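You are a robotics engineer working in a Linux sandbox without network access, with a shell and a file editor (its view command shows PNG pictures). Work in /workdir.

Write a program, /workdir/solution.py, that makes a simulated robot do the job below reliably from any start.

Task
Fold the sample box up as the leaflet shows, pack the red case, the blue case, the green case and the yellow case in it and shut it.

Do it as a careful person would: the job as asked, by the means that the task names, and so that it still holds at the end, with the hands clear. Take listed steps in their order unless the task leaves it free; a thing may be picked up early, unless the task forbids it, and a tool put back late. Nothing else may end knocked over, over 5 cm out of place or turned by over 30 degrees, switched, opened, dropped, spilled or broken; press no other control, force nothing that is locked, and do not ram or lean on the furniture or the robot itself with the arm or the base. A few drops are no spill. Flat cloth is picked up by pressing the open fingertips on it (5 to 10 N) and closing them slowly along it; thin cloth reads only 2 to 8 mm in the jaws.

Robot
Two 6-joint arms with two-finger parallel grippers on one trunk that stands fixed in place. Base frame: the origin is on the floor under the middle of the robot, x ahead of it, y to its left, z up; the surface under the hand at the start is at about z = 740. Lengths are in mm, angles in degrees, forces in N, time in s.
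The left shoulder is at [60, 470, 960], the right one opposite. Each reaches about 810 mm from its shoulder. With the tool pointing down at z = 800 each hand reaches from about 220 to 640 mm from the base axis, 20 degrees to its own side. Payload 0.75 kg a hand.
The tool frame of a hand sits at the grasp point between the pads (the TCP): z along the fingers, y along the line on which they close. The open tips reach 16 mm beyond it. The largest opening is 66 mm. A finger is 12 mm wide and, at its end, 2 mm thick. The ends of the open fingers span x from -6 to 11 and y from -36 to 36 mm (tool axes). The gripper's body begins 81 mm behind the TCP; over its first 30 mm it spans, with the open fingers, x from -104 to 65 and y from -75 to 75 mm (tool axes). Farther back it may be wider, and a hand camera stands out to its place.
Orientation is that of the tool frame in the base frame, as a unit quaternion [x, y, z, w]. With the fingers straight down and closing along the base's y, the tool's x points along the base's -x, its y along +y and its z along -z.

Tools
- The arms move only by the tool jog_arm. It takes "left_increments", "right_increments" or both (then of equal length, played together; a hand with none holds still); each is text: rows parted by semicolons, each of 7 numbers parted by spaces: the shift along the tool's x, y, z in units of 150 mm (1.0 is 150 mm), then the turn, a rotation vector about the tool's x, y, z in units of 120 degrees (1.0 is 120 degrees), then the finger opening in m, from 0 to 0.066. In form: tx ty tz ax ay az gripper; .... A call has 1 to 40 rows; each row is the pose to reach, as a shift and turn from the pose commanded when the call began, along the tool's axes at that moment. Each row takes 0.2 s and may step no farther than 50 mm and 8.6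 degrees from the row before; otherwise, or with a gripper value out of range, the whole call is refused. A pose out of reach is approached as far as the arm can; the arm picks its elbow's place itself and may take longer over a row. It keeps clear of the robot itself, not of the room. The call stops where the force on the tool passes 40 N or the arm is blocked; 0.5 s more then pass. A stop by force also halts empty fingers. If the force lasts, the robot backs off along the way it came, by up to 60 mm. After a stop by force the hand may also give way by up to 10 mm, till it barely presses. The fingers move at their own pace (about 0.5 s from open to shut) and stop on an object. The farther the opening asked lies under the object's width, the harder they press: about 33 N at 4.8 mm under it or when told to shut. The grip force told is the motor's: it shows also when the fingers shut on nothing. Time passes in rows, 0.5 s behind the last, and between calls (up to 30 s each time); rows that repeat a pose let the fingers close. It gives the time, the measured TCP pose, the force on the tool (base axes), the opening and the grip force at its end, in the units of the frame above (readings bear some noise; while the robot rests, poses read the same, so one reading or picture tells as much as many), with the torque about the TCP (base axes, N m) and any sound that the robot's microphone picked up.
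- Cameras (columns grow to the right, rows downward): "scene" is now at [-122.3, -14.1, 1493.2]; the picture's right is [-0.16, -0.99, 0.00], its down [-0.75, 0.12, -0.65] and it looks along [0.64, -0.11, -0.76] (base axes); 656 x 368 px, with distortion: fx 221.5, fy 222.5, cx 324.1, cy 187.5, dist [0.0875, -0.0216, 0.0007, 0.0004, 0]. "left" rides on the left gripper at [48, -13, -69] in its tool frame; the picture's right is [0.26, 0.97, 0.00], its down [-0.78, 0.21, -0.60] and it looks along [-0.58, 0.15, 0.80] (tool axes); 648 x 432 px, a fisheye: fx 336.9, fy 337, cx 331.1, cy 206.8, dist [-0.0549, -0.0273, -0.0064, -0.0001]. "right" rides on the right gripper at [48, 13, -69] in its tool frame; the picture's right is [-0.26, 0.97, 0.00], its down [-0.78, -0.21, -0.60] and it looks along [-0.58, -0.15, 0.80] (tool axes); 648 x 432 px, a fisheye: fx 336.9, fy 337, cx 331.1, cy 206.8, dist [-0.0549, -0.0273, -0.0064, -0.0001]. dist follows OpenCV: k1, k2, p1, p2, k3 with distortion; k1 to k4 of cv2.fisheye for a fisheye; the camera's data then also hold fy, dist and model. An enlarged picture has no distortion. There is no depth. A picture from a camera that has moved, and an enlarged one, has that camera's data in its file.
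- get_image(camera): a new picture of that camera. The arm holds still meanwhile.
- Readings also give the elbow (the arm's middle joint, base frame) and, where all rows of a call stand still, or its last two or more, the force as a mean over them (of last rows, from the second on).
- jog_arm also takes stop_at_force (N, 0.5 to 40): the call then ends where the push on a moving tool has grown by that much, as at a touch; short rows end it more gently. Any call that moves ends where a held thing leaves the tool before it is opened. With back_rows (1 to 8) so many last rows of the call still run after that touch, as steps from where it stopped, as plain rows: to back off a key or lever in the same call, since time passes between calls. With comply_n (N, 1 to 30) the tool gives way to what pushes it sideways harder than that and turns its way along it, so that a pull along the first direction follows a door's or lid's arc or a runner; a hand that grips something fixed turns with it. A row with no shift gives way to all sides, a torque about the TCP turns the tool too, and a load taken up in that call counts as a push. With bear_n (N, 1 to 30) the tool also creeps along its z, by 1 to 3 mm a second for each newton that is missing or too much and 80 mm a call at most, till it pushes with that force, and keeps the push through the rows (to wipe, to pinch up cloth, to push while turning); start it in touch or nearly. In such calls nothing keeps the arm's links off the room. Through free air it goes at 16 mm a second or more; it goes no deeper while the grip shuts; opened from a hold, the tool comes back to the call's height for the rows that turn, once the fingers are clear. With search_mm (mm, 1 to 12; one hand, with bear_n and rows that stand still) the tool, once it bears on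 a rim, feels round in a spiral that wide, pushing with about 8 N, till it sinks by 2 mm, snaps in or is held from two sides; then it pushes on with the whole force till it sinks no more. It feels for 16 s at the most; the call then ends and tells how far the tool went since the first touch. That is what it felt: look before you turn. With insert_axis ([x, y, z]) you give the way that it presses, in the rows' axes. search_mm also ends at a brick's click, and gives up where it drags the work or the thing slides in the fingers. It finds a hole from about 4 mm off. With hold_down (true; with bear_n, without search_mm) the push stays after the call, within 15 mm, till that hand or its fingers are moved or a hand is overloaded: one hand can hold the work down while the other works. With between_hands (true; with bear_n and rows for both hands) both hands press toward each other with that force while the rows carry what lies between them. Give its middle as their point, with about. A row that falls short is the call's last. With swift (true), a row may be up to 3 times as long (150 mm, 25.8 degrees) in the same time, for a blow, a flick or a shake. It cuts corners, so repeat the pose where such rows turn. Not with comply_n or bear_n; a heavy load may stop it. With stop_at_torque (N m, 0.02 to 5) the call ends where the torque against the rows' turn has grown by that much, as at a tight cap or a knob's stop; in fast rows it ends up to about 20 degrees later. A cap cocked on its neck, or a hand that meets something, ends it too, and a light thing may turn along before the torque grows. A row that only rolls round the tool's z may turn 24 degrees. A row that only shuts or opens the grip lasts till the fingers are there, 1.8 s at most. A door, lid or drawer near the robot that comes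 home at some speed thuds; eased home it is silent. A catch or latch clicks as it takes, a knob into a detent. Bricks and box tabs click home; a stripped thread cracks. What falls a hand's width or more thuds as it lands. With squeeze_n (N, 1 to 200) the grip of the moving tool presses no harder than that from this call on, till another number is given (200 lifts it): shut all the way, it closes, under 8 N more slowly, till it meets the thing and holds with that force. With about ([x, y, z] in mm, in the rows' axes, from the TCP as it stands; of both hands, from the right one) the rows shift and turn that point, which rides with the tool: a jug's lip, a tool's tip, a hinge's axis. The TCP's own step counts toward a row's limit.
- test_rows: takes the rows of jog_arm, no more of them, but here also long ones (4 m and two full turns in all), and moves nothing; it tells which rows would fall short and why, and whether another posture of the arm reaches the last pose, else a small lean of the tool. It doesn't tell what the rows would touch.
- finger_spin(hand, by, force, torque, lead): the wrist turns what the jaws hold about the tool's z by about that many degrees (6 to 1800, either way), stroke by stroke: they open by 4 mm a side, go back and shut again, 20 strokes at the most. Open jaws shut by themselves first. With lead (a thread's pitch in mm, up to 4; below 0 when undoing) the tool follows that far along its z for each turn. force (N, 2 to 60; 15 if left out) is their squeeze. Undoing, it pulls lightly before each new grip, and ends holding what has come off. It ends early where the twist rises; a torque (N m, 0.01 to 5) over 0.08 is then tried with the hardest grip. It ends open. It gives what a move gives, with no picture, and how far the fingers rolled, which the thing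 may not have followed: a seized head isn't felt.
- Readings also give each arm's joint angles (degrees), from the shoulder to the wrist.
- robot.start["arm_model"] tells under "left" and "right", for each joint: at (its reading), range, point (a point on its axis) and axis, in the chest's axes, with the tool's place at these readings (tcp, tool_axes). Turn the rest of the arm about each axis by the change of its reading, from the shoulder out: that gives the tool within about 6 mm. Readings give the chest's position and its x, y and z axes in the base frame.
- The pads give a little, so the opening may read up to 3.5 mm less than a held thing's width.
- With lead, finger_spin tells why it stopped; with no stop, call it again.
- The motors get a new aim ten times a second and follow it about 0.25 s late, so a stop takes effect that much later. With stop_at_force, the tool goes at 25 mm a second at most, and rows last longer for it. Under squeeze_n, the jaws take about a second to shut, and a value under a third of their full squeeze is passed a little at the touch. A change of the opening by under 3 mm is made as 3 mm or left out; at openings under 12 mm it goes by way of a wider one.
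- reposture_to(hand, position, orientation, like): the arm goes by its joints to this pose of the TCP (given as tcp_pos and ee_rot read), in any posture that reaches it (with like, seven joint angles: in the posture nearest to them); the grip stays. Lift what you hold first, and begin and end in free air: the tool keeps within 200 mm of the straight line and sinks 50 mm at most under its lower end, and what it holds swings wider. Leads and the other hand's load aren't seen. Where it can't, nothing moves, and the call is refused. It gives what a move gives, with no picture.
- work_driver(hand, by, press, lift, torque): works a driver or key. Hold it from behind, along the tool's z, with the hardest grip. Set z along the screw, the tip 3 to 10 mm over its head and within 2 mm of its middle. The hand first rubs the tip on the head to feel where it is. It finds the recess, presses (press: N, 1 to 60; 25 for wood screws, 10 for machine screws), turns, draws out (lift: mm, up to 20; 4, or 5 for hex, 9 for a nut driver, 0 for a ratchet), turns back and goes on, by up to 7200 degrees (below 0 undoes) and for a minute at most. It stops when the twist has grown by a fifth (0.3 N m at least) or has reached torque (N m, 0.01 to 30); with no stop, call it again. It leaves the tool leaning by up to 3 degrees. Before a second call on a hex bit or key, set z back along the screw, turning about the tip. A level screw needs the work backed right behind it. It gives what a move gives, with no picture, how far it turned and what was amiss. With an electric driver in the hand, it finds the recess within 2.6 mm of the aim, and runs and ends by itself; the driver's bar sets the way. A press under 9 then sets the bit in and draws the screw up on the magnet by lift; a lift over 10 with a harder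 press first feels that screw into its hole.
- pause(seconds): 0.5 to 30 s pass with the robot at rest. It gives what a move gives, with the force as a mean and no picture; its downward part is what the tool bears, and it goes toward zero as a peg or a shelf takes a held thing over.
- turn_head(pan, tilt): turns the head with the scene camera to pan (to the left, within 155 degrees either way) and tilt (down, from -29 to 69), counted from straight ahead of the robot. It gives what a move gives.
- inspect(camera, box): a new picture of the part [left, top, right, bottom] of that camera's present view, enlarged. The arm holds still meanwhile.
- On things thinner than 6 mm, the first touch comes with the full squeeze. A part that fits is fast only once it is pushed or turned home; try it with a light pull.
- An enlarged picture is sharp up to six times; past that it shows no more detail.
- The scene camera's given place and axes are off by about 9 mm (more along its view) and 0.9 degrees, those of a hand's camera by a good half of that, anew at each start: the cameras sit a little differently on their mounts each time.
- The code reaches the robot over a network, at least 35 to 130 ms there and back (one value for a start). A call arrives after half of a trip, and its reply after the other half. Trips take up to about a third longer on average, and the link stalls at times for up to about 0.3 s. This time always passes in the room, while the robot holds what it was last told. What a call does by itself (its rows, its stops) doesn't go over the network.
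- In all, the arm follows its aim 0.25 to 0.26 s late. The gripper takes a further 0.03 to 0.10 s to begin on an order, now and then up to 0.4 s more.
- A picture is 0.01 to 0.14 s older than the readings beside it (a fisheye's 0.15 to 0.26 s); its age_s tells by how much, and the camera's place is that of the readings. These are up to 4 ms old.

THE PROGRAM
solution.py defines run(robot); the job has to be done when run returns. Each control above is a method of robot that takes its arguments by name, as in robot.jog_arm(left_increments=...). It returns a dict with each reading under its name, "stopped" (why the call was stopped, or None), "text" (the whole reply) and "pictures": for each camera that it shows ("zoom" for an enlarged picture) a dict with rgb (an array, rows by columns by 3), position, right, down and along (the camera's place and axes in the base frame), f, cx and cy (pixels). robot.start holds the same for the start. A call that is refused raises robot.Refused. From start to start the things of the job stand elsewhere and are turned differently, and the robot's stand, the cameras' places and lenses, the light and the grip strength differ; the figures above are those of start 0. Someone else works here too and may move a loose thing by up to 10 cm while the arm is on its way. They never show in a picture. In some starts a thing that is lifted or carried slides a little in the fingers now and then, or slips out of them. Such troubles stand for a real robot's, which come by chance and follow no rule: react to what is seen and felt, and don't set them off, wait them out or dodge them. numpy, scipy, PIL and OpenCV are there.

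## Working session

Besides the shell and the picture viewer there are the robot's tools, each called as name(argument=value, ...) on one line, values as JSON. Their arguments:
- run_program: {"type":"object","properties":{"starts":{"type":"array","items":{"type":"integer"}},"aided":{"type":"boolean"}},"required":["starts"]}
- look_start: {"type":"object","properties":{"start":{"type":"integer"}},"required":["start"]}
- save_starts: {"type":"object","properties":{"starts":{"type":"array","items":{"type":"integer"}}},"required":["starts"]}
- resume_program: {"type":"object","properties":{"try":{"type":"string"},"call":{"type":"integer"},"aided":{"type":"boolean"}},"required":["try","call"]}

Start 0 reads:
time_s: 0.0
left_tcp_pos: [392.1, 250.4, 979.6]
left_ee_rot: [0.001, 1.0, 0.005, -0.009]
left_contact_force: [-0.1, 0.0, 0.7]
left_moment: [0.05, 0.0, 0.0]
left_grip_width: 66.1
left_grasp_force: 0.1
left_joint angles: [33.4, 9.8, 0.0, 93.0, 0.0, 78.5, 33.3]
left_elbow: [150.9, 410.0, 1246.0]
right_tcp_pos: [331.8, -120.5, 1047.5]
right_ee_rot: [-0.003, 1.0, -0.009, -0.007]
right_contact_force: [0.2, 0.3, -0.3]
right_moment: [0.02, 0.04, 0.02]
right_grip_width: 66.1
right_grasp_force: 0.1
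right_joint angles: [52.1, 17.7, 0.0, 68.5, 0.0, 95.0, 51.8]
right_elbow: [151.0, -353.0, 1228.1]
chest position: [0.0, -0.1, 959.9]
chest axes: [[1.0, 0.0, 0.0], [0.0, 1.0, 0.0], [0.0, 0.0, 1.0]]
head pan, tilt: [-9.4, 49.4]
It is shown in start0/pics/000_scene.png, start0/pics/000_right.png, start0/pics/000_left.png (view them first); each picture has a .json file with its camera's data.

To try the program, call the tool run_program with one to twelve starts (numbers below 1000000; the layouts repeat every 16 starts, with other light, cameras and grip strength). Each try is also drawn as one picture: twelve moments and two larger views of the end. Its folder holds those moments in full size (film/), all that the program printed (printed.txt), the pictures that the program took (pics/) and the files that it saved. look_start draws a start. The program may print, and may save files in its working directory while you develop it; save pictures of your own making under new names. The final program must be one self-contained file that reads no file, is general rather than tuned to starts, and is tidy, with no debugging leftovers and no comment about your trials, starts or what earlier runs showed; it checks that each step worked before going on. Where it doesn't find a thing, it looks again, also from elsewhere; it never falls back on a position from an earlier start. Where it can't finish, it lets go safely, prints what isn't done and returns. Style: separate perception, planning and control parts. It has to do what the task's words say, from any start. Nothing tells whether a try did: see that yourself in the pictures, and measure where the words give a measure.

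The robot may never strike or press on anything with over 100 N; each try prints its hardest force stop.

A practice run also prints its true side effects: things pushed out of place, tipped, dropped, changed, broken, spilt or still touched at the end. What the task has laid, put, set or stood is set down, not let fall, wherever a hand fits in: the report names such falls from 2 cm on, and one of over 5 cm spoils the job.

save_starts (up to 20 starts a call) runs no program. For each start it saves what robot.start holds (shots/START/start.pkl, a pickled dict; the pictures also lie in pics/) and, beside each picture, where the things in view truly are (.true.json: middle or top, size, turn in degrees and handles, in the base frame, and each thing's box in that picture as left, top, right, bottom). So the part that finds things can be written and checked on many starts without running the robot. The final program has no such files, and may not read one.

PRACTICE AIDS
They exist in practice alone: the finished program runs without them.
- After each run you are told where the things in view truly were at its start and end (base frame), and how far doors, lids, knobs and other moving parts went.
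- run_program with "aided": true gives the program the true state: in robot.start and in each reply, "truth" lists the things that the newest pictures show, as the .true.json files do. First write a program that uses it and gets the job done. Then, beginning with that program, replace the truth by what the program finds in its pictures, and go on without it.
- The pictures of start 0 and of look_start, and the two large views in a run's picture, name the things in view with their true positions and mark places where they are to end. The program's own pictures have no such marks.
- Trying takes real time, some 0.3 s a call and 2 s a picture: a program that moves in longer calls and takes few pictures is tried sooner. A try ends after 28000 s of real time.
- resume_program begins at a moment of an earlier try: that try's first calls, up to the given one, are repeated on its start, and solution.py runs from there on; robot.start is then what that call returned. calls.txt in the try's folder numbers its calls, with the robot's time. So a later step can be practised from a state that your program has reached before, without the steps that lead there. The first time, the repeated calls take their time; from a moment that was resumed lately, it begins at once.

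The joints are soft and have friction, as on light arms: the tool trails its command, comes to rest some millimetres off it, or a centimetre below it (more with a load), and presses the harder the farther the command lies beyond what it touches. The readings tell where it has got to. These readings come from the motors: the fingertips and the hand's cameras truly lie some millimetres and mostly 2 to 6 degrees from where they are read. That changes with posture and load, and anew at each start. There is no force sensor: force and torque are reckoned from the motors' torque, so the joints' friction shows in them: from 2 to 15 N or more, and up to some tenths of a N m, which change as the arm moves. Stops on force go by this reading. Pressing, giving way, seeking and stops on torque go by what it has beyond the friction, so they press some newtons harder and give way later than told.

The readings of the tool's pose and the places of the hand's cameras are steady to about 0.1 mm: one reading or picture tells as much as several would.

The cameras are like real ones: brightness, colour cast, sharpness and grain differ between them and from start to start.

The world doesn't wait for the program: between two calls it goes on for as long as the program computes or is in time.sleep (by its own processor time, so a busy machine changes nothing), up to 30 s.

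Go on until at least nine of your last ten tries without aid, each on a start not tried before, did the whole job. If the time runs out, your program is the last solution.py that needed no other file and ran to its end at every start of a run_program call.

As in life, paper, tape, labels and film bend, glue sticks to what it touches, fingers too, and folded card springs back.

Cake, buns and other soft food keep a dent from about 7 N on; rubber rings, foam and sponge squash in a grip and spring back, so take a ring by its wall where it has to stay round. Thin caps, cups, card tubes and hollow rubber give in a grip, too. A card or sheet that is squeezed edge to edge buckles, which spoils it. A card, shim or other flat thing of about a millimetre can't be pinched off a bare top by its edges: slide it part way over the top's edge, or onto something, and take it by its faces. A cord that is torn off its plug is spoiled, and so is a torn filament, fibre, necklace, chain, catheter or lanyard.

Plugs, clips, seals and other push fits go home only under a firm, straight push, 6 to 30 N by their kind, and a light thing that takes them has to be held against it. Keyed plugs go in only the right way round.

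```bash
cd /workdir; ls -laR . | head -50; cat start0/pics/*.json; nproc; free -g; python3 -V; python3 -c "import cv2, scipy, numpy; print(cv2.__version__, scipy.__version__, numpy.__version__)"
```

```text
.:
total 16
drwxr-xr-x  4 agent agent 4096 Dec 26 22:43 .
drwxr-xr-x 22 root  root  4096 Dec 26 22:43 ..
drwxr-xr-x  2 agent agent 4096 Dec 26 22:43 pics
drwxr-xr-x  3 agent agent 4096 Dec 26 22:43 start0

./pics:
total 8
drwxr-xr-x 2 agent agent 4096 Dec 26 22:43 .
drwxr-xr-x 4 agent agent 4096 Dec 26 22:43 ..

./start0:
total 12
drwxr-xr-x 3 agent agent 4096 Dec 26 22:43 .
drwxr-xr-x 4 agent agent 4096 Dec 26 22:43 ..
drwxr-xr-x 2 agent agent 4096 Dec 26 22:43 pics

./start0/pics:
total 1144
drwxr-xr-x 2 agent agent   4096 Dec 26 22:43 .
drwxr-xr-x 3 agent agent   4096 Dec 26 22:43 ..
-rw-r--r-- 1 agent agent    273 Jan  1  1970 000_left.json
-rw-r--r-- 1 agent agent 389703 Jan  1  1970 000_left.png
-rw-r--r-- 1 agent agent    276 Jan  1  1970 000_right.json
-rw-r--r-- 1 agent agent 432062 Jan  1  1970 000_right.png
-rw-r--r-- 1 agent agent    276 Jan  1  1970 000_scene.json
-rw-r--r-- 1 agent agent 323153 Jan  1  1970 000_scene.png
{"position": [346.1, 238.0, 1049.6], "right": [-0.2551, 0.9667, 0.016], "down": [0.7865, 0.1979, 0.585], "along": [0.5624, 0.1618, -0.8108], "f": 336.9, "cx": 331.1, "cy": 206.8, "fy": 337.0, "dist": [-0.0549, -0.0273, -0.0064, -0.0001], "model": "fisheye", "age_s": 0.171}{"position": [285.2, -105.9, 1117.5], "right": [0.2506, 0.9679, -0.02], "down": [0.7853, -0.1912, 0.5889], "along": [0.5662, -0.1633, -0.8079], "f": 336.9, "cx": 331.1, "cy": 206.8, "fy": 337.0, "dist": [-0.0549, -0.0273, -0.0064, -0.0001], "model": "fisheye", "age_s": 0.203}{"position": [-122.3, -14.1, 1493.2], "right": [-0.1639, -0.9865, 0.0], "down": [-0.7493, 0.1245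, -0.6505], "along": [0.6417, -0.1066, -0.7595], "f": 221.5, "cx": 324.1, "cy": 187.5, "fy": 222.5, "dist": [0.0875, -0.0216, 0.0007, 0.0004, 0], "model": "radial", "age_s": 0.036}2
               total        used        free      shared  buff/cache   available
Mem:               3           0           3           0           0           3
Swap:              0           0           0
Python 3.13.15
4.12.0 1.16.1 2.3.5
```

View /workdir/start0/pics/000_scene.png

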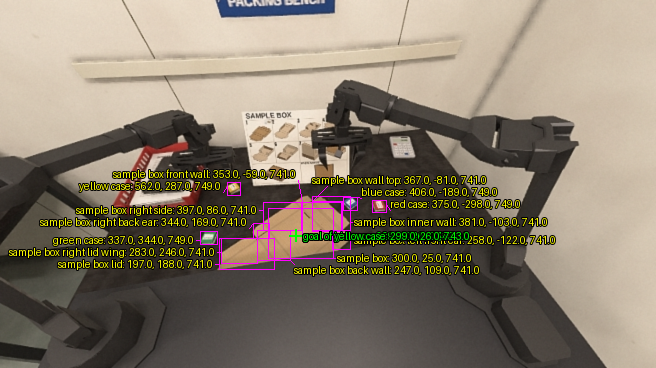

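View /workdir/start0/pics/000_right.png

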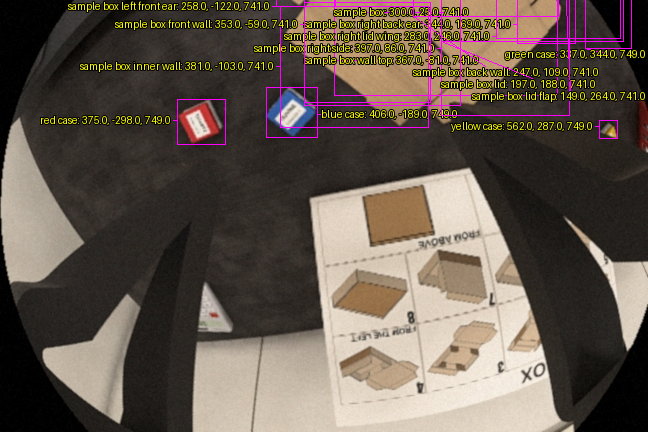

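View /workdir/start0/pics/000_left.png

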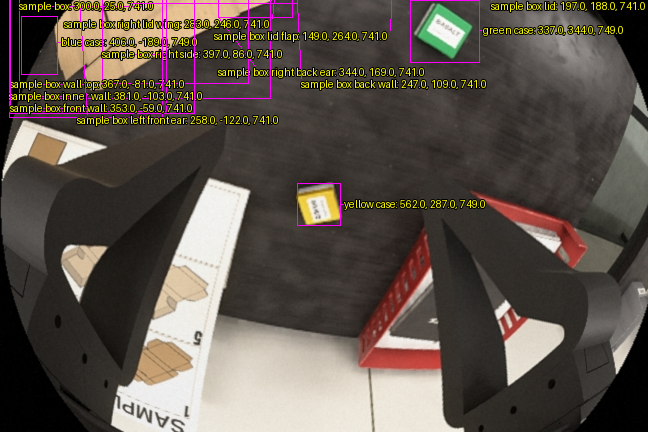

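save_starts(starts=[0,1,2,3,4,5,6,7,8,9,10,11,12,13,14,15])

```text
shots/0: start.pkl, pics/000_scene.true.json, pics/000_right.true.json, pics/000_left.true.json
shots/1: start.pkl, pics/000_scene.true.json, pics/000_right.true.json, pics/000_left.true.json
shots/2: start.pkl, pics/000_scene.true.json, pics/000_right.true.json, pics/000_left.true.json
shots/3: start.pkl, pics/000_scene.true.json, pics/000_right.true.json, pics/000_left.true.json
shots/4: start.pkl, pics/000_scene.true.json, pics/000_right.true.json, pics/000_left.true.json
shots/5: start.pkl, pics/000_scene.true.json, pics/000_right.true.json, pics/000_left.true.json
shots/6: start.pkl, pics/000_scene.true.json, pics/000_right.true.json, pics/000_left.true.json
shots/7: start.pkl, pics/000_scene.true.json, pics/000_right.true.json, pics/000_left.true.json
shots/8: start.pkl, pics/000_scene.true.json, pics/000_right.true.json, pics/000_left.true.json
shots/9: start.pkl, pics/000_scene.true.json, pics/000_right.true.json, pics/000_left.true.json
shots/10: start.pkl, pics/000_scene.true.json, pics/000_right.true.json, pics/000_left.true.json
shots/11: start.pkl, pics/000_scene.true.json, pics/000_right.true.json, pics/000_left.true.json
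shots/12: start.pkl, pics/000_scene.true.json, pics/000_right.true.json, pics/000_left.true.json
shots/13: start.pkl, pics/000_scene.true.json, pics/000_right.true.json, pics/000_left.true.json
shots/14: start.pkl, pics/000_scene.true.json, pics/000_right.true.json, pics/000_left.true.json
shots/15: start.pkl, pics/000_scene.true.json, pics/000_right.true.json, pics/000_left.true.json
```

```bash
cd /workdir; ls -R shots | head -40; ls pics | head; 
```

```text
shots:
0
1
10
11
12
13
14
15
2
3
4
5
6
7
8
9

shots/0:
pics
start.pkl

shots/0/pics:
000_left.json
000_left.png
000_left.true.json
000_right.json
000_right.png
000_right.true.json
000_scene.json
000_scene.png
000_scene.true.json

shots/1:
pics
start.pkl

shots/1/pics:
000_left.json
000_left.png
```

```bash
cd /workdir; cat shots/0/pics/000_scene.true.json; echo; python3 -c "
import pickle
s=pickle.load(open('shots/0/start.pkl','rb'))
for k,v in s.items():
    if k=='pictures':
        for c,p in v.items(): print(c,{a:(b if a!='rgb' else b.shape) for a,b in p.items()})
    else: print(k,':',v)
"
python3 -c "
from PIL import Image
W=Image.new('RGB',(656*3,368*3))
for i in range(9):
    W.paste(Image.open(f'shots/{i}/pics/000_scene.png'),((i%3)*656,(i//3)*368))
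W.save('m1.png')
W=Image.new('RGB',(656*3,368*3))
for i in range(7):
    W.paste(Image.open(f'shots/{i+9}/pics/000_scene.png'),((i%3)*656,(i//3)*368))
W.save('m2.png')
"
```

```text
{"time_s": 0.0, "things": [{"name": "sample box", "centre": [300.0, 25.0, 741.0], "size": [183.0, 153.0, 3.0], "yaw": 32.0, "tilt": 0, "foot_top_z": [740.0, 743.0], "box": [268, 208, 333, 258]}, {"name": "red case", "centre": [375.0, -298.0, 749.0], "size": [41.0, 41.0, 18.0], "yaw": -1.0, "tilt": 0, "foot_top_z": [740.0, 758.0], "box": [372, 200, 386, 212]}, {"name": "sample box inside", "top": [299.0, 26.0, 743.0], "size": [156.0, 116.0], "yaw": 32.0}, {"name": "blue case", "centre": [406.0, -189.0, 749.0], "size": [41.0, 41.0, 18.0], "yaw": 119.0, "tilt": 0, "foot_top_z": [740.0, 758.0], "box": [343, 197, 357, 210]}, {"name": "green case", "centre": [337.0, 344.0, 749.0], "size": [41.0, 41.0, 18.0], "yaw": 80.0, "tilt": 0, "foot_top_z": [740.0, 758.0], "box": [200, 231, 217, 244]}, {"name": "yellow case", "centre": [562.0, 287.0, 749.0], "size": [41.0, 41.0, 18.0], "yaw": -151.0, "tilt": 0, "foot_top_z": [740.0, 758.0], "box": [227, 182, 240, 195]}, {"name": "sample box right back ear", "centre": [344.0, 169.0, 741.0], "handles": [[330.0, 183.0, 741.0]], "moves": "turns", "axis": [0.85, 0.53, 0.0], "pivot": [358.0, 148.0, 741.0], "now": 0.0, "shut_open": [90.0, 0.0], "box": [253, 223, 269, 238]}, {"name": "sample box right lid wing", "centre": [283.0, 246.0, 741.0], "handles": [[288.0, 261.0, 741.0]], "moves": "turns", "axis": [0.53, -0.85, 0.0], "pivot": [270.0, 235.0, 741.0], "now": 0.0, "shut_open": [90.0, 0.0], "box": [221, 238, 257, 263]}, {"name": "sample box right side", "centre": [397.0, 86.0, 741.0], "moves": "turns", "axis": [0.53, -0.85, 0.0], "pivot": [377.0, 74.0, 741.0], "now":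 0.0, "shut_open": [90.0, 0.0], "box": [263, 202, 301, 230]}, {"name": "sample box wall top", "centre": [367.0, -81.0, 741.0], "moves": "turns", "axis": [-0.85, -0.53, 0.0], "pivot": [365.0, -78.0, 741.0], "now": -0.0, "shut_open": [90.0, 0.0], "box": [312, 201, 342, 231]}, {"name": "sample box inner wall", "centre": [381.0, -103.0, 741.0], "handles": [[388.0, -114.0, 741.0]], "moves": "turns", "axis": [-0.85, -0.53, 0.0], "pivot": [369.0, -84.0, 741.0], "now": 0.0, "shut_open": [90.0, 0.0], "box": [312, 196, 350, 230]}, {"name": "sample box back wall", "centre": [247.0, 109.0, 741.0], "moves": "turns", "axis": [0.85, 0.53, 0.0], "pivot": [259.0, 89.0, 741.0], "now": -0.0, "shut_open": [90.0, 0.0], "box": [257, 230, 290, 260]}, {"name": "sample box front wall", "centre": [353.0, -59.0, 741.0], "moves": "turns", "axis": [-0.85, -0.53, 0.0], "pivot": [341.0, -40.0, 741.0], "now": -0.0, "shut_open": [90.0, 0.0], "box": [302, 202, 341, 239]}, {"name": "sample box lid", "centre": [197.0, 188.0, 741.0], "moves": "turns", "axis": [0.85, 0.53, 0.0], "pivot": [235.0, 127.0, 741.0], "now": -0.0, "shut_open": [90.0, 0.0], "box": [219, 238, 274, 269]}, {"name": "sample box left front ear", "centre": [258.0, -122.0, 741.0], "handles": [[278.0, -136.0, 741.0]], "moves": "turns", "axis": [-0.85, -0.53, 0.0], "pivot": [242.0, -98.0, 741.0], "now": -0.0, "shut_open": [90.0, 0.0], "box": [332, 230, 350, 249]}, {"name": "sample box lid flap", "centre": [149.0, 264.0, 741.0], "handles": [[143.0, 273.0, 741.0]], "moves": "turns", "axis": [0.85, 0.53, 0.0], "pivot": [159.0, 248.0, 741.0], "now": 0.0, "shut_open": [90.0, 0.0]}]}
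stopped : None
text : time_s: 0.0
left_tcp_pos: [392.1, 250.4, 979.6]
left_ee_rot: [0.001, 1.0, 0.005, -0.009]
left_contact_force: [-0.1, 0.0, 0.7]
left_moment: [0.05, 0.0, 0.0]
left_grip_width: 66.1
left_grasp_force: 0.1
left_joint angles: [33.4, 9.8, 0.0, 93.0, 0.0, 78.5, 33.3]
left_elbow: [150.9, 410.0, 1246.0]
right_tcp_pos: [331.8, -120.5, 1047.5]
right_ee_rot: [-0.003, 1.0, -0.009, -0.007]
right_contact_force: [0.2, 0.3, -0.3]
right_moment: [0.02, 0.04, 0.02]
right_grip_width: 66.1
right_grasp_force: 0.1
right_joint angles: [52.1, 17.7, 0.0, 68.5, 0.0, 95.0, 51.8]
right_elbow: [151.0, -353.0, 1228.1]
chest position: [0.0, -0.1, 959.9]
chest axes: [[1.0, 0.0, 0.0], [0.0, 1.0, 0.0], [0.0, 0.0, 1.0]]
head pan, tilt: [-9.4, 49.4]
time_s : 0.0
left_tcp_pos : [392.1, 250.4, 979.6]
left_ee_rot : [0.001, 1.0, 0.005, -0.009]
left_contact_force : [-0.1, 0.0, 0.7]
left_moment : [0.05, 0.0, 0.0]
left_grip_width : 66.1
left_grasp_force : 0.1
left_joint angles : [33.4, 9.8, 0.0, 93.0, 0.0, 78.5, 33.3]
left_elbow : [150.9, 410.0, 1246.0]
right_tcp_pos : [331.8, -120.5, 1047.5]
right_ee_rot : [-0.003, 1.0, -0.009, -0.007]
right_contact_force : [0.2, 0.3, -0.3]
right_moment : [0.02, 0.04, 0.02]
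right_grip_width : 66.1
right_grasp_force : 0.1
right_joint angles : [52.1, 17.7, 0.0, 68.5, 0.0, 95.0, 51.8]
right_elbow : [151.0, -353.0, 1228.1]
chest position : [0.0, -0.1, 959.9]
chest axes : [[1.0, 0.0, 0.0], [0.0, 1.0, 0.0], [0.0, 0.0, 1.0]]
head pan, tilt : [-9.4, 49.4]
scene {'position': array([-122.3,  -14.1, 1493.2]), 'right': array([-0.1639, -0.9865,  0.    ]), 'down': array([-0.7493,  0.1245, -0.6505]), 'along': array([ 0.6417, -0.1066, -0.7595]), 'f': 221.5, 'cx': 324.1, 'cy': 187.5, 'fy': 222.5, 'dist': array([ 0.0875, -0.0216,  0.0007,  0.0004,  0.    ]), 'model': 'radial', 'age_s': 0.036, 'rgb': (368, 656, 3)}
right {'position': array([ 285.2, -105.9, 1117.5]), 'right': array([ 0.2506,  0.9679, -0.02  ]), 'down': array([ 0.7853, -0.1912,  0.5889]), 'along': array([ 0.5662, -0.1633, -0.8079]), 'f': 336.9, 'cx': 331.1, 'cy': 206.8, 'fy': 337.0, 'dist': array([-0.0549, -0.0273, -0.0064, -0.0001]), 'model': 'fisheye', 'age_s': 0.203, 'rgb': (432, 648, 3)}
left {'position': array([ 346.1,  238. , 1049.6]), 'right': array([-0.2551,  0.9667,  0.016 ]), 'down': array([0.7865, 0.1979, 0.585 ]), 'along': array([ 0.5624,  0.1618, -0.8108]), 'f': 336.9, 'cx': 331.1, 'cy': 206.8, 'fy': 337.0, 'dist': array([-0.0549, -0.0273, -0.0064, -0.0001]), 'model': 'fisheye', 'age_s': 0.171, 'rgb': (432, 648, 3)}
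arm_model : {'left': {'at': [33.44, 9.76, 0.0, 92.99, 0.03, 78.46, 33.31], 'range': [[-175.0, 175.0], [-104.0, 70.0], [0.0, 0.0], [2.0, 178.0], [-175.0, 175.0], [-105.0, 126.0], [-175.0, 175.0]], 'point': [[60.0, 470.0, -48.1], [60.0, 470.0, 0.0], [60.0, 470.0, 0.0], [151.4, 409.6, 285.6], [314.2, 302.2, 241.4], [395.6, 248.4, 219.4], [393.7, 249.6, 114.6]], 'axis': [[0.0, 0.0, -1.0], [0.551, 0.8345, 0.0], [0.0, 0.0, 0.0], [0.551, 0.8345, 0.0], [-0.8139, 0.5374, 0.2207], [0.5509, 0.8346, -0.0005], [0.0178, -0.0111, 0.9998]], 'slides': [False, False, False, False, False, False, False], 'tcp': [392.1, 250.6, 19.7], 'tool_axes': [[-0.9999, 0.0013, 0.0171], [0.0015, 0.9999, 0.0111], [-0.0171, 0.0111, -0.9998]]}, 'right': {'at': [52.12, 17.72, 0.0, 68.54, 0.01, 95.03, 51.81], 'range': [[-175.0, 175.0], [-104.0, 70.0], [0.0, 0.0], [2.0, 178.0], [-175.0, 175.0], [-105.0, 126.0], [-175.0, 175.0]], 'point': [[60.0, -470.0, -48.0], [60.0, -470.0, 0.0], [60.0, -470.0, 0.0], [150.9, -353.2, 267.6], [273.4, -195.6, 280.7], [334.7, -116.9, 287.2], [333.2, -118.7, 182.5]], 'axis': [[0.0, 0.0, 1.0], [-0.7893, 0.614, 0.0], [0.0, 0.0, 0.0], [-0.7893, 0.614, 0.0], [0.6126, 0.7877, 0.0652], [-0.7893, 0.6139, 0.0002], [-0.014, -0.0178, -0.9997]], 'slides': [False, False, False, False, False, False, False], 'tcp': [331.9, -120.4, 87.5], 'tool_axes': [[-0.9999, -0.0045, 0.0133], [-0.0047, 0.9998, -0.0177], [-0.0132, -0.0178, -0.9998]]}}
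```

View /workdir/m1.png

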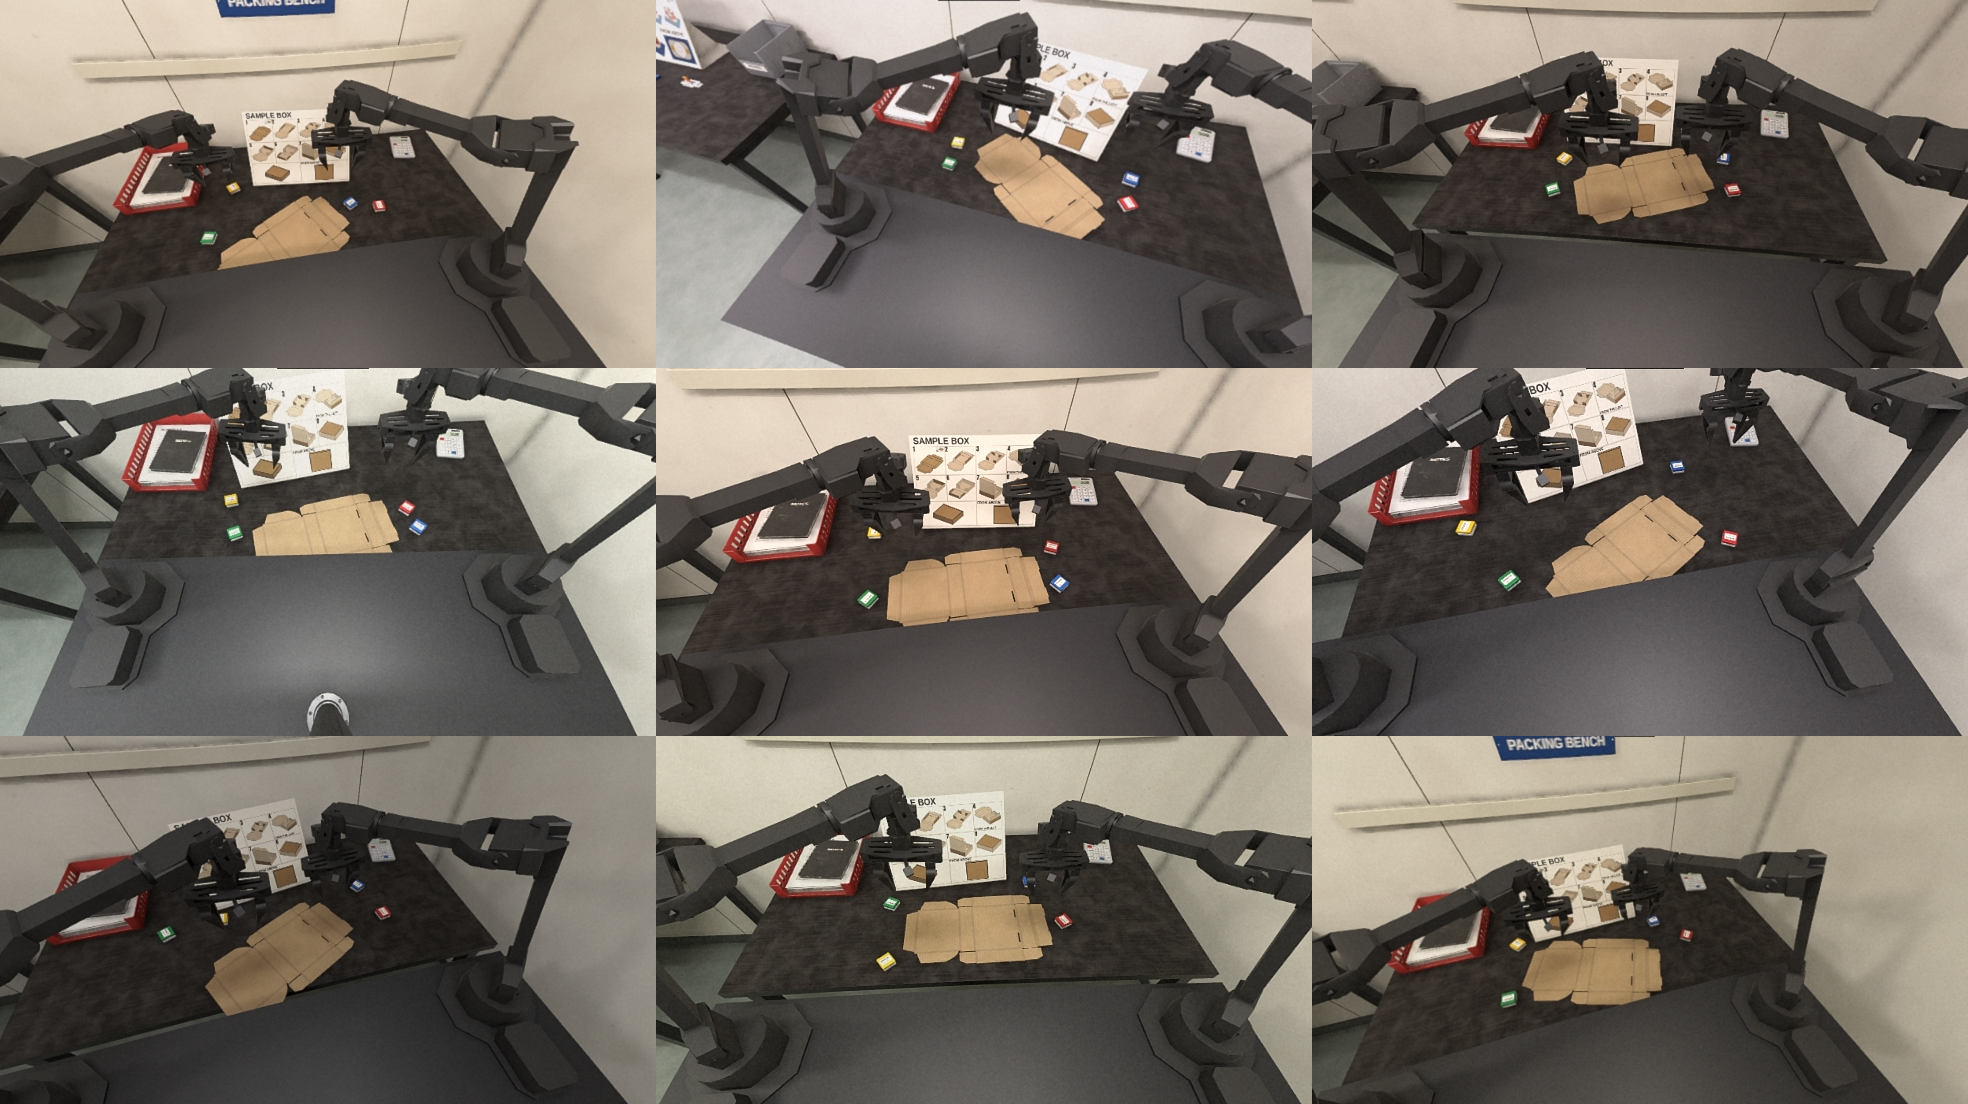

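```bash
cd /workdir; python3 -c "
import json,pickle
for i in range(16):
    T={}
    for c in ['scene','left','right']:
        for t in json.load(open(f'shots/{i}/pics/000_{c}.true.json'))['things']: T[t['name']]=t
    s=pickle.load(open(f'shots/{i}/start.pkl','rb'))
    b=T['sample box']
    print(i,b['centre'],b['size'],b['yaw'],T.get('sample box inside',{}).get('size'),[ (n[:3],T[n+' case']['centre'][:2],T[n+' case']['yaw'],T[n+' case']['size']) for n in ['red','blue','green','yellow'] if n+' case' in T], s['chest position'], s['pictures']['scene']['position'])
    if i<3: print([k for k in T])
"
cat > solution.py <<'EOF'
import numpy as np
from scipy.spatial.transform import Rotation as R

def run(robot):
    s = robot.start
    # move both hands to the sides
    for hand, p in (("left",[330,380,1000]),("right",[330,-380,1000])):
        r = robot.reposture_to(hand=hand, position=p, orientation=[0,1,0,0])
        print(r["text"])
    r = robot.turn_head(pan=0, tilt=50)
    print(r["text"], r["pictures"].keys())
    r = robot.get_image(camera="scene")
    r = robot.inspect(camera="scene", box=[200,90,340,200])
    print(r["text"])
    r = robot.inspect(camera="scene", box=[200,90,290,150])
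    r = robot.inspect(camera="scene", box=[260,90,350,150])
    r = robot.inspect(camera="scene", box=[200,135,290,195])
    r = robot.inspect(camera="scene", box=[260,135,350,195])
    r = robot.inspect(camera="scene", box=[220,180,400,300])
    print({k:(v if k!='rgb' else v.shape) for k,v in r["pictures"]["zoom"].items()})
EOF
```

```text
0 [300.0, 25.0, 741.0] [183.0, 153.0, 3.0] 32.0 [156.0, 116.0] [('red', [375.0, -298.0], -1.0, [41.0, 41.0, 18.0]), ('blu', [406.0, -189.0], 119.0, [41.0, 41.0, 18.0]), ('gre', [337.0, 344.0], 80.0, [41.0, 41.0, 18.0]), ('yel', [562.0, 287.0], -151.0, [41.0, 41.0, 18.0])] [0.0, -0.1, 959.9] [-122.3  -14.1 1493.2]
['sample box', 'red case', 'sample box inside', 'blue case', 'green case', 'yellow case', 'sample box right back ear', 'sample box right lid wing', 'sample box right side', 'sample box wall top', 'sample box inner wall', 'sample box back wall', 'sample box front wall', 'sample box lid', 'sample box left front ear', 'sample box lid flap']
1 [341.0, -53.0, 741.0] [183.0, 153.0, 3.0] -37.0 [156.0, 116.0] [('red', [380.0, -303.0], -148.0, [41.0, 41.0, 18.0]), ('blu', [480.0, -312.0], 79.0, [41.0, 41.0, 18.0]), ('gre', [369.0, 307.0], 86.0, [41.0, 41.0, 18.0]), ('yel', [473.0, 311.0], 93.0, [41.0, 41.0, 18.0])] [0.0, 0.2, 960.0] [-134.1   22.4 1481.6]
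['sample box', 'red case', 'sample box inside', 'blue case', 'green case', 'yellow case', 'sample box right front ear', 'sample box right side', 'sample box front wall', 'sample box wall top', 'sample box inner wall', 'sample box left back ear', 'sample box right back ear', 'sample box left side', 'sample box left lid wing', 'sample box back wall']
2 [483.0, -17.0, 741.0] [183.0, 153.0, 3.0] 19.0 [156.0, 116.0] [('red', [450.0, -264.0], 104.0, [41.0, 41.0, 18.0]), ('blu', [598.0, -248.0], -10.0, [41.0, 41.0, 18.0]), ('gre', [405.0, 351.0], 118.0, [41.0, 41.0, 18.0]), ('yel', [551.0, 347.0], -27.0, [41.0, 41.0, 18.0])] [0.1, -0.1, 959.9] [-124.6    6.4 1488.9]
['sample box', 'red case', 'sample box inside', 'blue case', 'green case', 'yellow case', 'sample box left side', 'sample box left front ear', 'sample box left lid wing', 'sample box left back ear', 'sample box front wall', 'sample box wall top', 'sample box lid', 'sample box inner wall', 'sample box lid flap', 'sample box back wall']
3 [318.0, -70.0, 741.0] [183.0, 153.0, 3.0] 12.0 [156.0, 116.0] [('red', [396.0, -299.0], 48.0, [41.0, 41.0, 18.0]), ('blu', [315.0, -323.0], -133.0, [41.0, 41.0, 18.0]), ('gre', [308.0, 295.0], 113.0, [41.0, 41.0, 18.0]), ('yel', [446.0, 325.0], 104.0, [41.0, 41.0, 18.0])] [0.0, -0.1, 960.1] [-1.3800e+02 -8.0000e-01  1.4749e+03]
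4 [324.0, -94.0, 741.0] [183.0, 153.0, 3.0] 1.0 [156.0, 116.0] [('red', [441.0, -327.0], -116.0, [41.0, 41.0, 18.0]), ('blu', [300.0, -313.0], -54.0, [41.0, 41.0, 18.0]), ('gre', [313.0, 262.0], 141.0, [41.0, 41.0, 18.0]), ('yel', [575.0, 270.0], 176.0, [41.0, 41.0, 18.0])] [-0.1, -0.0, 960.2] [-125.7  -11.2 1488.2]
5 [351.0, -157.0, 741.0] [183.0, 153.0, 3.0] 32.0 [156.0, 116.0] [('red', [304.0, -405.0], 62.0, [41.0, 41.0, 18.0]), ('blu', [624.0, -335.0], 89.0, [41.0, 41.0, 18.0]), ('gre', [291.0, 227.0], -54.0, [41.0, 41.0, 18.0]), ('yel', [491.0, 348.0], -16.0, [41.0, 41.0, 18.0])] [0.2, 0.1, 959.9] [-133.2  -15.6 1480.9]
6 [411.0, -73.0, 741.0] [183.0, 153.0, 3.0] 29.0 [156.0, 116.0] [('red', [456.0, -388.0], 10.0, [41.0, 41.0, 18.0]), ('blu', [614.0, -344.0], -150.0, [41.0, 41.0, 18.0]), ('gre', [548.0, 344.0], -155.0, [41.0, 41.0, 18.0]), ('yel', [569.0, 172.0], -6.0, [41.0, 41.0, 18.0])] [0.1, 0.0, 959.9] [-125.2  -21.2 1491.3]
7 [441.0, -74.0, 741.0] [183.0, 153.0, 3.0] 2.0 [156.0, 116.0] [('red', [447.0, -300.0], 25.0, [41.0, 41.0, 18.0]), ('blu', [640.0, -215.0], 4.0, [41.0, 41.0, 18.0]), ('gre', [548.0, 286.0], 66.0, [41.0, 41.0, 18.0]), ('yel', [316.0, 267.0], -51.0, [41.0, 41.0, 18.0])] [-0.0, 0.0, 960.0] [-123.5   -3.2 1490.1]
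8 [363.0, -74.0, 741.0] [183.0, 153.0, 3.0] -17.0 [156.0, 116.0] [('red', [429.0, -392.0], -37.0, [41.0, 41.0, 18.0]), ('blu', [541.0, -288.0], -83.0, [41.0, 41.0, 18.0]), ('gre', [338.0, 269.0], 90.0, [41.0, 41.0, 18.0]), ('yel', [564.0, 254.0], -135.0, [41.0, 41.0, 18.0])] [-0.2, 0.1, 960.1] [-121.5  -23.4 1497.4]
9 [451.0, 26.0, 741.0] [183.0, 153.0, 3.0] 5.0 [156.0, 116.0] [('red', [479.0, -271.0], -61.0, [41.0, 41.0, 18.0]), ('blu', [523.0, -348.0], -63.0, [41.0, 41.0, 18.0]), ('gre', [418.0, 445.0], 20.0, [41.0, 41.0, 18.0]), ('yel', [337.0, 381.0], -50.0, [41.0, 41.0, 18.0])] [0.0, -0.2, 960.1] [-134.5    8.8 1478.5]
10 [357.0, -25.0, 741.0] [183.0, 153.0, 3.0] -8.0 [156.0, 116.0] [('red', [339.0, -344.0], -161.0, [41.0, 41.0, 18.0]), ('blu', [377.0, -268.0], 156.0, [41.0, 41.0, 18.0]), ('gre', [276.0, 315.0], 180.0, [41.0, 41.0, 18.0]), ('yel', [474.0, 343.0], -114.0, [41.0, 41.0, 18.0])] [0.0, -0.1, 960.3] [-127.8   -5.8 1485.1]
11 [347.0, -36.0, 741.0] [183.0, 153.0, 3.0] 10.0 [156.0, 116.0] [('red', [458.0, -371.0], 8.0, [41.0, 41.0, 18.0]), ('blu', [447.0, -263.0], 149.0, [41.0, 41.0, 18.0]), ('gre', [378.0, 417.0], -119.0, [41.0, 41.0, 18.0]), ('yel', [435.0, 279.0], 129.0, [41.0, 41.0, 18.0])] [0.1, 0.1, 960.1] [-143.5   20.  1472.9]
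12 [480.0, -7.0, 741.0] [183.0, 153.0, 3.0] -5.0 [156.0, 116.0] [('red', [469.0, -319.0], -1.0, [41.0, 41.0, 18.0]), ('blu', [645.0, -295.0], 93.0, [41.0, 41.0, 18.0]), ('gre', [312.0, 267.0], 81.0, [41.0, 41.0, 18.0]), ('yel', [314.0, 409.0], -173.0, [41.0, 41.0, 18.0])] [-0.1, -0.1, 960.0] [-115.8   -3.  1501.6]
13 [346.0, -18.0, 741.0] [183.0, 153.0, 3.0] 5.0 [156.0, 116.0] [('red', [544.0, -477.0], 180.0, [41.0, 41.0, 18.0]), ('blu', [479.0, -336.0], -168.0, [41.0, 41.0, 18.0]), ('gre', [419.0, 388.0], -29.0, [41.0, 41.0, 18.0]), ('yel', [660.0, 243.0], 155.0, [41.0, 41.0, 18.0])] [-0.0, 0.0, 959.9] [-1.3640e+02  8.0000e-01  1.4762e+03]
14 [399.0, 67.0, 741.0] [183.0, 153.0, 3.0] 13.0 [156.0, 116.0] [('red', [485.0, -226.0], -149.0, [41.0, 41.0, 18.0]), ('blu', [599.0, -217.0], 70.0, [41.0, 41.0, 18.0]), ('gre', [741.0, 383.0], 92.0, [41.0, 41.0, 18.0]), ('yel', [542.0, 337.0], 125.0, [41.0, 41.0, 18.0])] [0.0, -0.0, 959.8] [-125.8  -10.3 1488. ]
15 [353.0, -50.0, 741.0] [183.0, 153.0, 3.0] 32.0 [156.0, 116.0] [('red', [488.0, -337.0], -137.0, [41.0, 41.0, 18.0]), ('blu', [491.0, -461.0], 74.0, [41.0, 41.0, 18.0]), ('gre', [399.0, 306.0], -23.0, [41.0, 41.0, 18.0]), ('yel', [511.0, 247.0], -82.0, [41.0, 41.0, 18.0])] [0.1, -0.0, 959.9] [-125.1   12.2 1489.1]
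```

run_program(starts=[7], aided=true)

```text
start 7: the program ran to its end; ended at 5 s after 10 calls; force stops 0; side effects: none; picture: runs/002_start7/film.png
truly, at the start (base frame, mm): sample box middle [441.0, -74.0, 741.0], turned 2.0 degrees; red case middle [447.0, -300.0, 749.0], turned 25.0 degrees; sample box inside top [441.0, -72.0, 743.0], turned 2.0 degrees; blue case middle [640.0, -215.0, 749.0], turned 4.0 degrees; green case middle [548.0, 286.0, 749.0], turned 66.0 degrees; yellow case middle [316.0, 267.0, 749.0], turned -51.0 degrees; sample box left front ear middle [330.0, -179.0, 741.0], turned to -0.0 degrees (shut 90.0, open 0.0); sample box front wall middle [444.0, -173.0, 741.0], turned to -0.0 degrees (shut 90.0, open 0.0); sample box wall top middle [444.0, -199.0, 741.0], turned to -0.0 degrees (shut 90.0, open 0.0); sample box inner wall middle [445.0, -224.0, 741.0], turned to 0.0 degrees (shut 90.0, open 0.0); sample box left side middle [327.0, -77.0, 741.0], turned to 0.0 degrees (shut 90.0, open 0.0); sample box right front ear middle [558.0, -172.0, 741.0], turned to -0.0 degrees (shut 90.0, open 0.0); sample box left lid wing middle [331.0, 119.0, 741.0], turned to 0.0 degrees (shut 90.0, open 0.0); sample box left back ear middle [324.0, 21.0, 741.0], turned to 0.0 degrees (shut 90.0, open 0.0); sample box right side middle [555.0, -71.0, 741.0], turned to 0.0 degrees (shut 90.0, open 0.0); sample box back wall middle [438.0, 25.0, 741.0], turned to -0.0 degrees (shut 90.0, open 0.0)
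truly, at the end (base frame, mm): sample box middle [441.0, -74.0, 741.0], turned 2.0 degrees; red case middle [447.0, -300.0, 749.0], turned 25.0 degrees; sample box inside top [441.0, -72.0, 743.0], turned 2.0 degrees; blue case middle [640.0, -215.0, 749.0], turned 4.0 degrees; green case middle [548.0, 286.0, 749.0], turned 66.0 degrees; yellow case middle [316.0, 267.0, 749.0], turned -51.0 degrees; sample box inner wall middle [445.0, -224.0, 741.0], turned to 0.0 degrees (shut 90.0, open 0.0); sample box lid flap middle [433.0, 209.0, 741.0], turned to 0.0 degrees (shut 90.0, open 0.0); sample box left front ear middle [330.0, -179.0, 741.0], turned to -0.0 degrees (shut 90.0, open 0.0); sample box wall top middle [444.0, -199.0, 741.0], turned to -0.0 degrees (shut 90.0, open 0.0); sample box front wall middle [444.0, -173.0, 741.0], turned to -0.0 degrees (shut 90.0, open 0.0); sample box left lid wing middle [331.0, 119.0, 741.0], turned to 0.0 degrees (shut 90.0, open 0.0); sample box lid middle [435.0, 119.0, 741.0], turned to 0.0 degrees (shut 90.0, open 0.0); sample box left side middle [327.0, -77.0, 741.0], turned to 0.0 degrees (shut 90.0, open 0.0); sample box right front ear middle [558.0, -172.0, 741.0], turned to -0.0 degrees (shut 90.0, open 0.0); sample box right lid wing middle [539.0, 125.0, 741.0], turned to 0.0 degrees (shut 90.0, open 0.0)
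truly, parts that move: sample box left front ear turns from 90 (shut) to 0 (open) degrees: -0 at the start, -0 to -0 on the way, -0 at the end; sample box front wall turns from 90 (shut) to 0 (open) degrees: -0 at the start, -0 to -0 on the way, -0 at the end; sample box wall top turns from 90 (shut) to 0 (open) degrees: -0 at the start, -0 to -0 on the way, -0 at the end; sample box inner wall turns from 90 (shut) to 0 (open) degrees: 0 at the start, 0 to 0 on the way, 0 at the end; sample box left side turns from 90 (shut) to 0 (open) degrees: 0 at the start, 0 to 0 on the way, 0 at the end; sample box right front ear turns from 90 (shut) to 0 (open) degrees: -0 at the start, -0 to -0 on the way, -0 at the end; sample box left lid wing turns from 90 (shut) to 0 (open) degrees: 0 at the start, 0 to 0 on the way, 0 at the end; sample box left back ear turns from 90 (shut) to 0 (open) degrees: 0 at the start, 0 to 0 on the way, 0 at the end
6, 378.8, 994.5]
left_ee_rot: [-0.001, 1.0, 0.003, -0.011]
left_contact_force: [1.4, -0.5, 1.1]
left_moment: [-0.02, 0.04, 0.0]
left_grip_width: 65.9
left_grasp_force: 0.0
left_joint angles: [18.7, -11.6, 0.0, 115.5, 0.0, 77.5, 18.7]
left_elbow: [58.1, 471.1, 1265.9]
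right_tcp_pos: [373.5, -183.6, 977.2]
right_ee_rot: [-0.004, 1.0, -0.006, -0.008]
right_contact_force: [-1.1, -0.1, -0.3]
right_moment: [0.02, -0.04, 0.01]
right_grip_width: 65.9
right_grasp_force: 0.0
right_joint angles: [42.4, 14.8, 0.0, 86.3, 0.1, 80.1, 41.9]
right_elbow: [159.2, -379.9, 1235.0]
chest position: [-0.0, 0.0, 960.0]
chest axes: [[1.0, 0.0, 0.0], [0.0, 1.0, 0.0], [0.0, 0.0, 1.0]]
head pan, tilt: [-2.2, 51.5]
time_s: 3.0
left_tcp_pos: [329.3, 378.9, 994.2]
left_ee_rot: [-0.001, 1.0, 0.003, -0.011]
left_contact_force: [0.8, -1.7, 0.2]
left_moment: [0.0, 0.0, 0.03]
left_grip_width: 65.9
left_grasp_force: 0.1
left_joint angles: [18.7, -11.7, 0.0, 115.6, 0.0, 77.4, 18.7]
left_elbow: [58.1, 471.1, 1265.9]
right_tcp_pos: [330.4, -378.5, 994.8]
right_ee_rot: [-0.001, 1.0, -0.002, -0.01]
right_contact_force: [1.9, 0.7, 1.2]
right_moment: [-0.02, 0.05, -0.04]
right_grip_width: 65.9
right_grasp_force: 0.1
right_joint angles: [18.6, -11.6, 0.0, 115.4, 0.1, 77.4, 18.4]
right_elbow: [57.9, -471.2, 1265.9]
chest position: [-0.0, 0.0, 960.0]
chest axes: [[1.0, -0.0001, 0.0], [0.0001, 1.0, 0.0], [0.0, 0.0, 1.0]]
head pan, tilt: [-2.2, 51.5]
time_s: 4.1
left_tcp_pos: [329.2, 379.0, 994.2]
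left_ee_rot: [-0.001, 1.0, 0.003, -0.011]
left_contact_force: [1.3, -1.6, -0.3]
left_moment: [-0.01, 0.05, 0.03]
left_grip_width: 65.9
left_grasp_force: 0.1
left_joint angles: [18.7, -11.7, 0.0, 115.6, 0.0, 77.4, 18.7]
left_elbow: [58.1, 471.1, 1265.9]
right_tcp_pos: [329.9, -378.7, 994.4]
right_ee_rot: [-0.002, 1.0, -0.003, -0.01]
right_contact_force: [1.8, 0.4, 0.5]
right_moment: [-0.03, 0.01, -0.03]
right_grip_width: 65.9
right_grasp_force: 0.1
right_joint angles: [18.6, -11.7, 0.0, 115.5, 0.1, 77.4, 18.3]
right_elbow: [57.9, -471.2, 1265.9]
chest position: [-0.0, 0.0, 960.0]
chest axes: [[1.0, 0.0, 0.0], [0.0, 1.0, 0.0], [0.0, 0.0, 1.0]]
head pan, tilt: [0.0, 50.0] dict_keys([])
3.44 times; it has an f, cx and cy of its own
{'position': array([-1.2180e+02, -1.0000e-01,  1.4923e+03]), 'right': array([-7.e-04, -1.e+00,  0.e+00]), 'down': array([-7.662e-01,  5.000e-04, -6.426e-01]), 'along': array([ 6.426e-01, -4.000e-04, -7.662e-01]), 'f': 877.3, 'cx': 371.6, 'cy': 23.6, 'age_s': 0.057, 'rgb': (373, 656, 3)}
```

```bash
cd /workdir; ls -R runs/002_start7; cat runs/002_start7/calls.txt
```

```text
runs/002_start7:
calls.txt
film
film.png
pics
printed.txt
solution.py

runs/002_start7/film:
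00_0s.png
01_0s.png
02_0s.png
03_4s.png
04_4s.png
05_4s.png
06_4s.png
07_4s.png
08_4s.png
09_5s.png
10_5s.png
11_5s.png

runs/002_start7/pics:
000_left.json
000_left.png
000_right.json
000_right.png
000_scene.json
000_scene.png
004_scene.json
004_scene.png
005_zoom.json
005_zoom.png
006_zoom.json
006_zoom.png
007_zoom.json
007_zoom.png
008_zoom.json
008_zoom.png
009_zoom.json
009_zoom.png
010_zoom.json
010_zoom.png
1 1.6 s reposture_to
2 3.0 s reposture_to
3 4.1 s turn_head
4 4.2 s get_image
5 4.3 s inspect
6 4.4 s inspect
7 4.5 s inspect
8 4.6 s inspect
9 4.7 s inspect
10 4.8 s inspect
```

View /workdir/runs/002_start7/film.png

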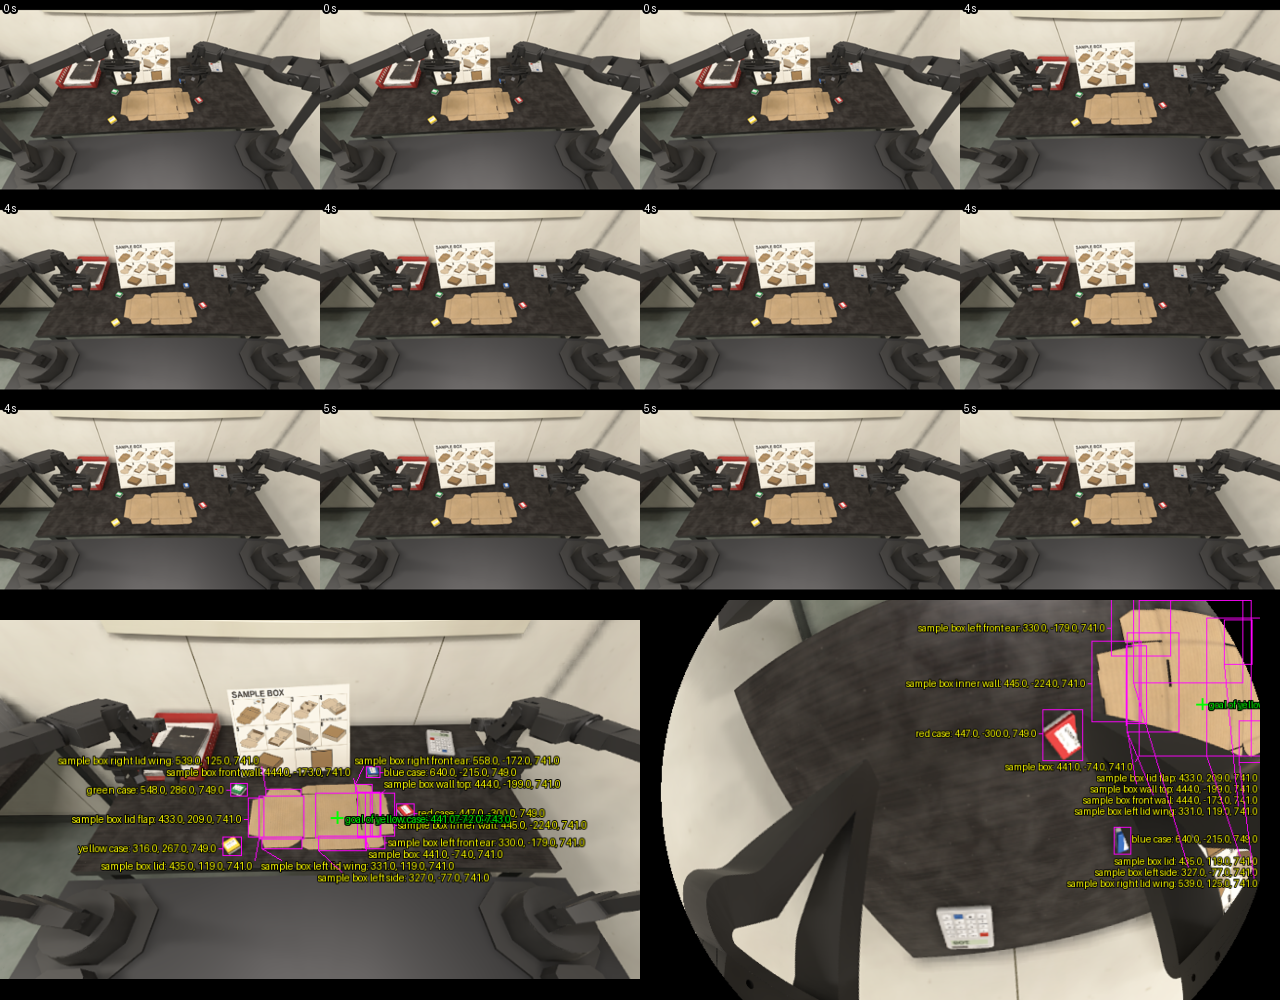

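```bash
cd /workdir; python3 -c "
from PIL import Image
ims=[Image.open(f'runs/002_start7/pics/{i:03d}_zoom.png') for i in range(5,11)]
print([i.size for i in ims])
W=Image.new('RGB',(656*2,440*3))
for i,m in enumerate(ims): W.paste(m,((i%2)*656,(i//2)*440))
W.save('m1.png')
"
```

```text
[(656, 373), (656, 373), (656, 373), (656, 373), (656, 373), (656, 373)]
```

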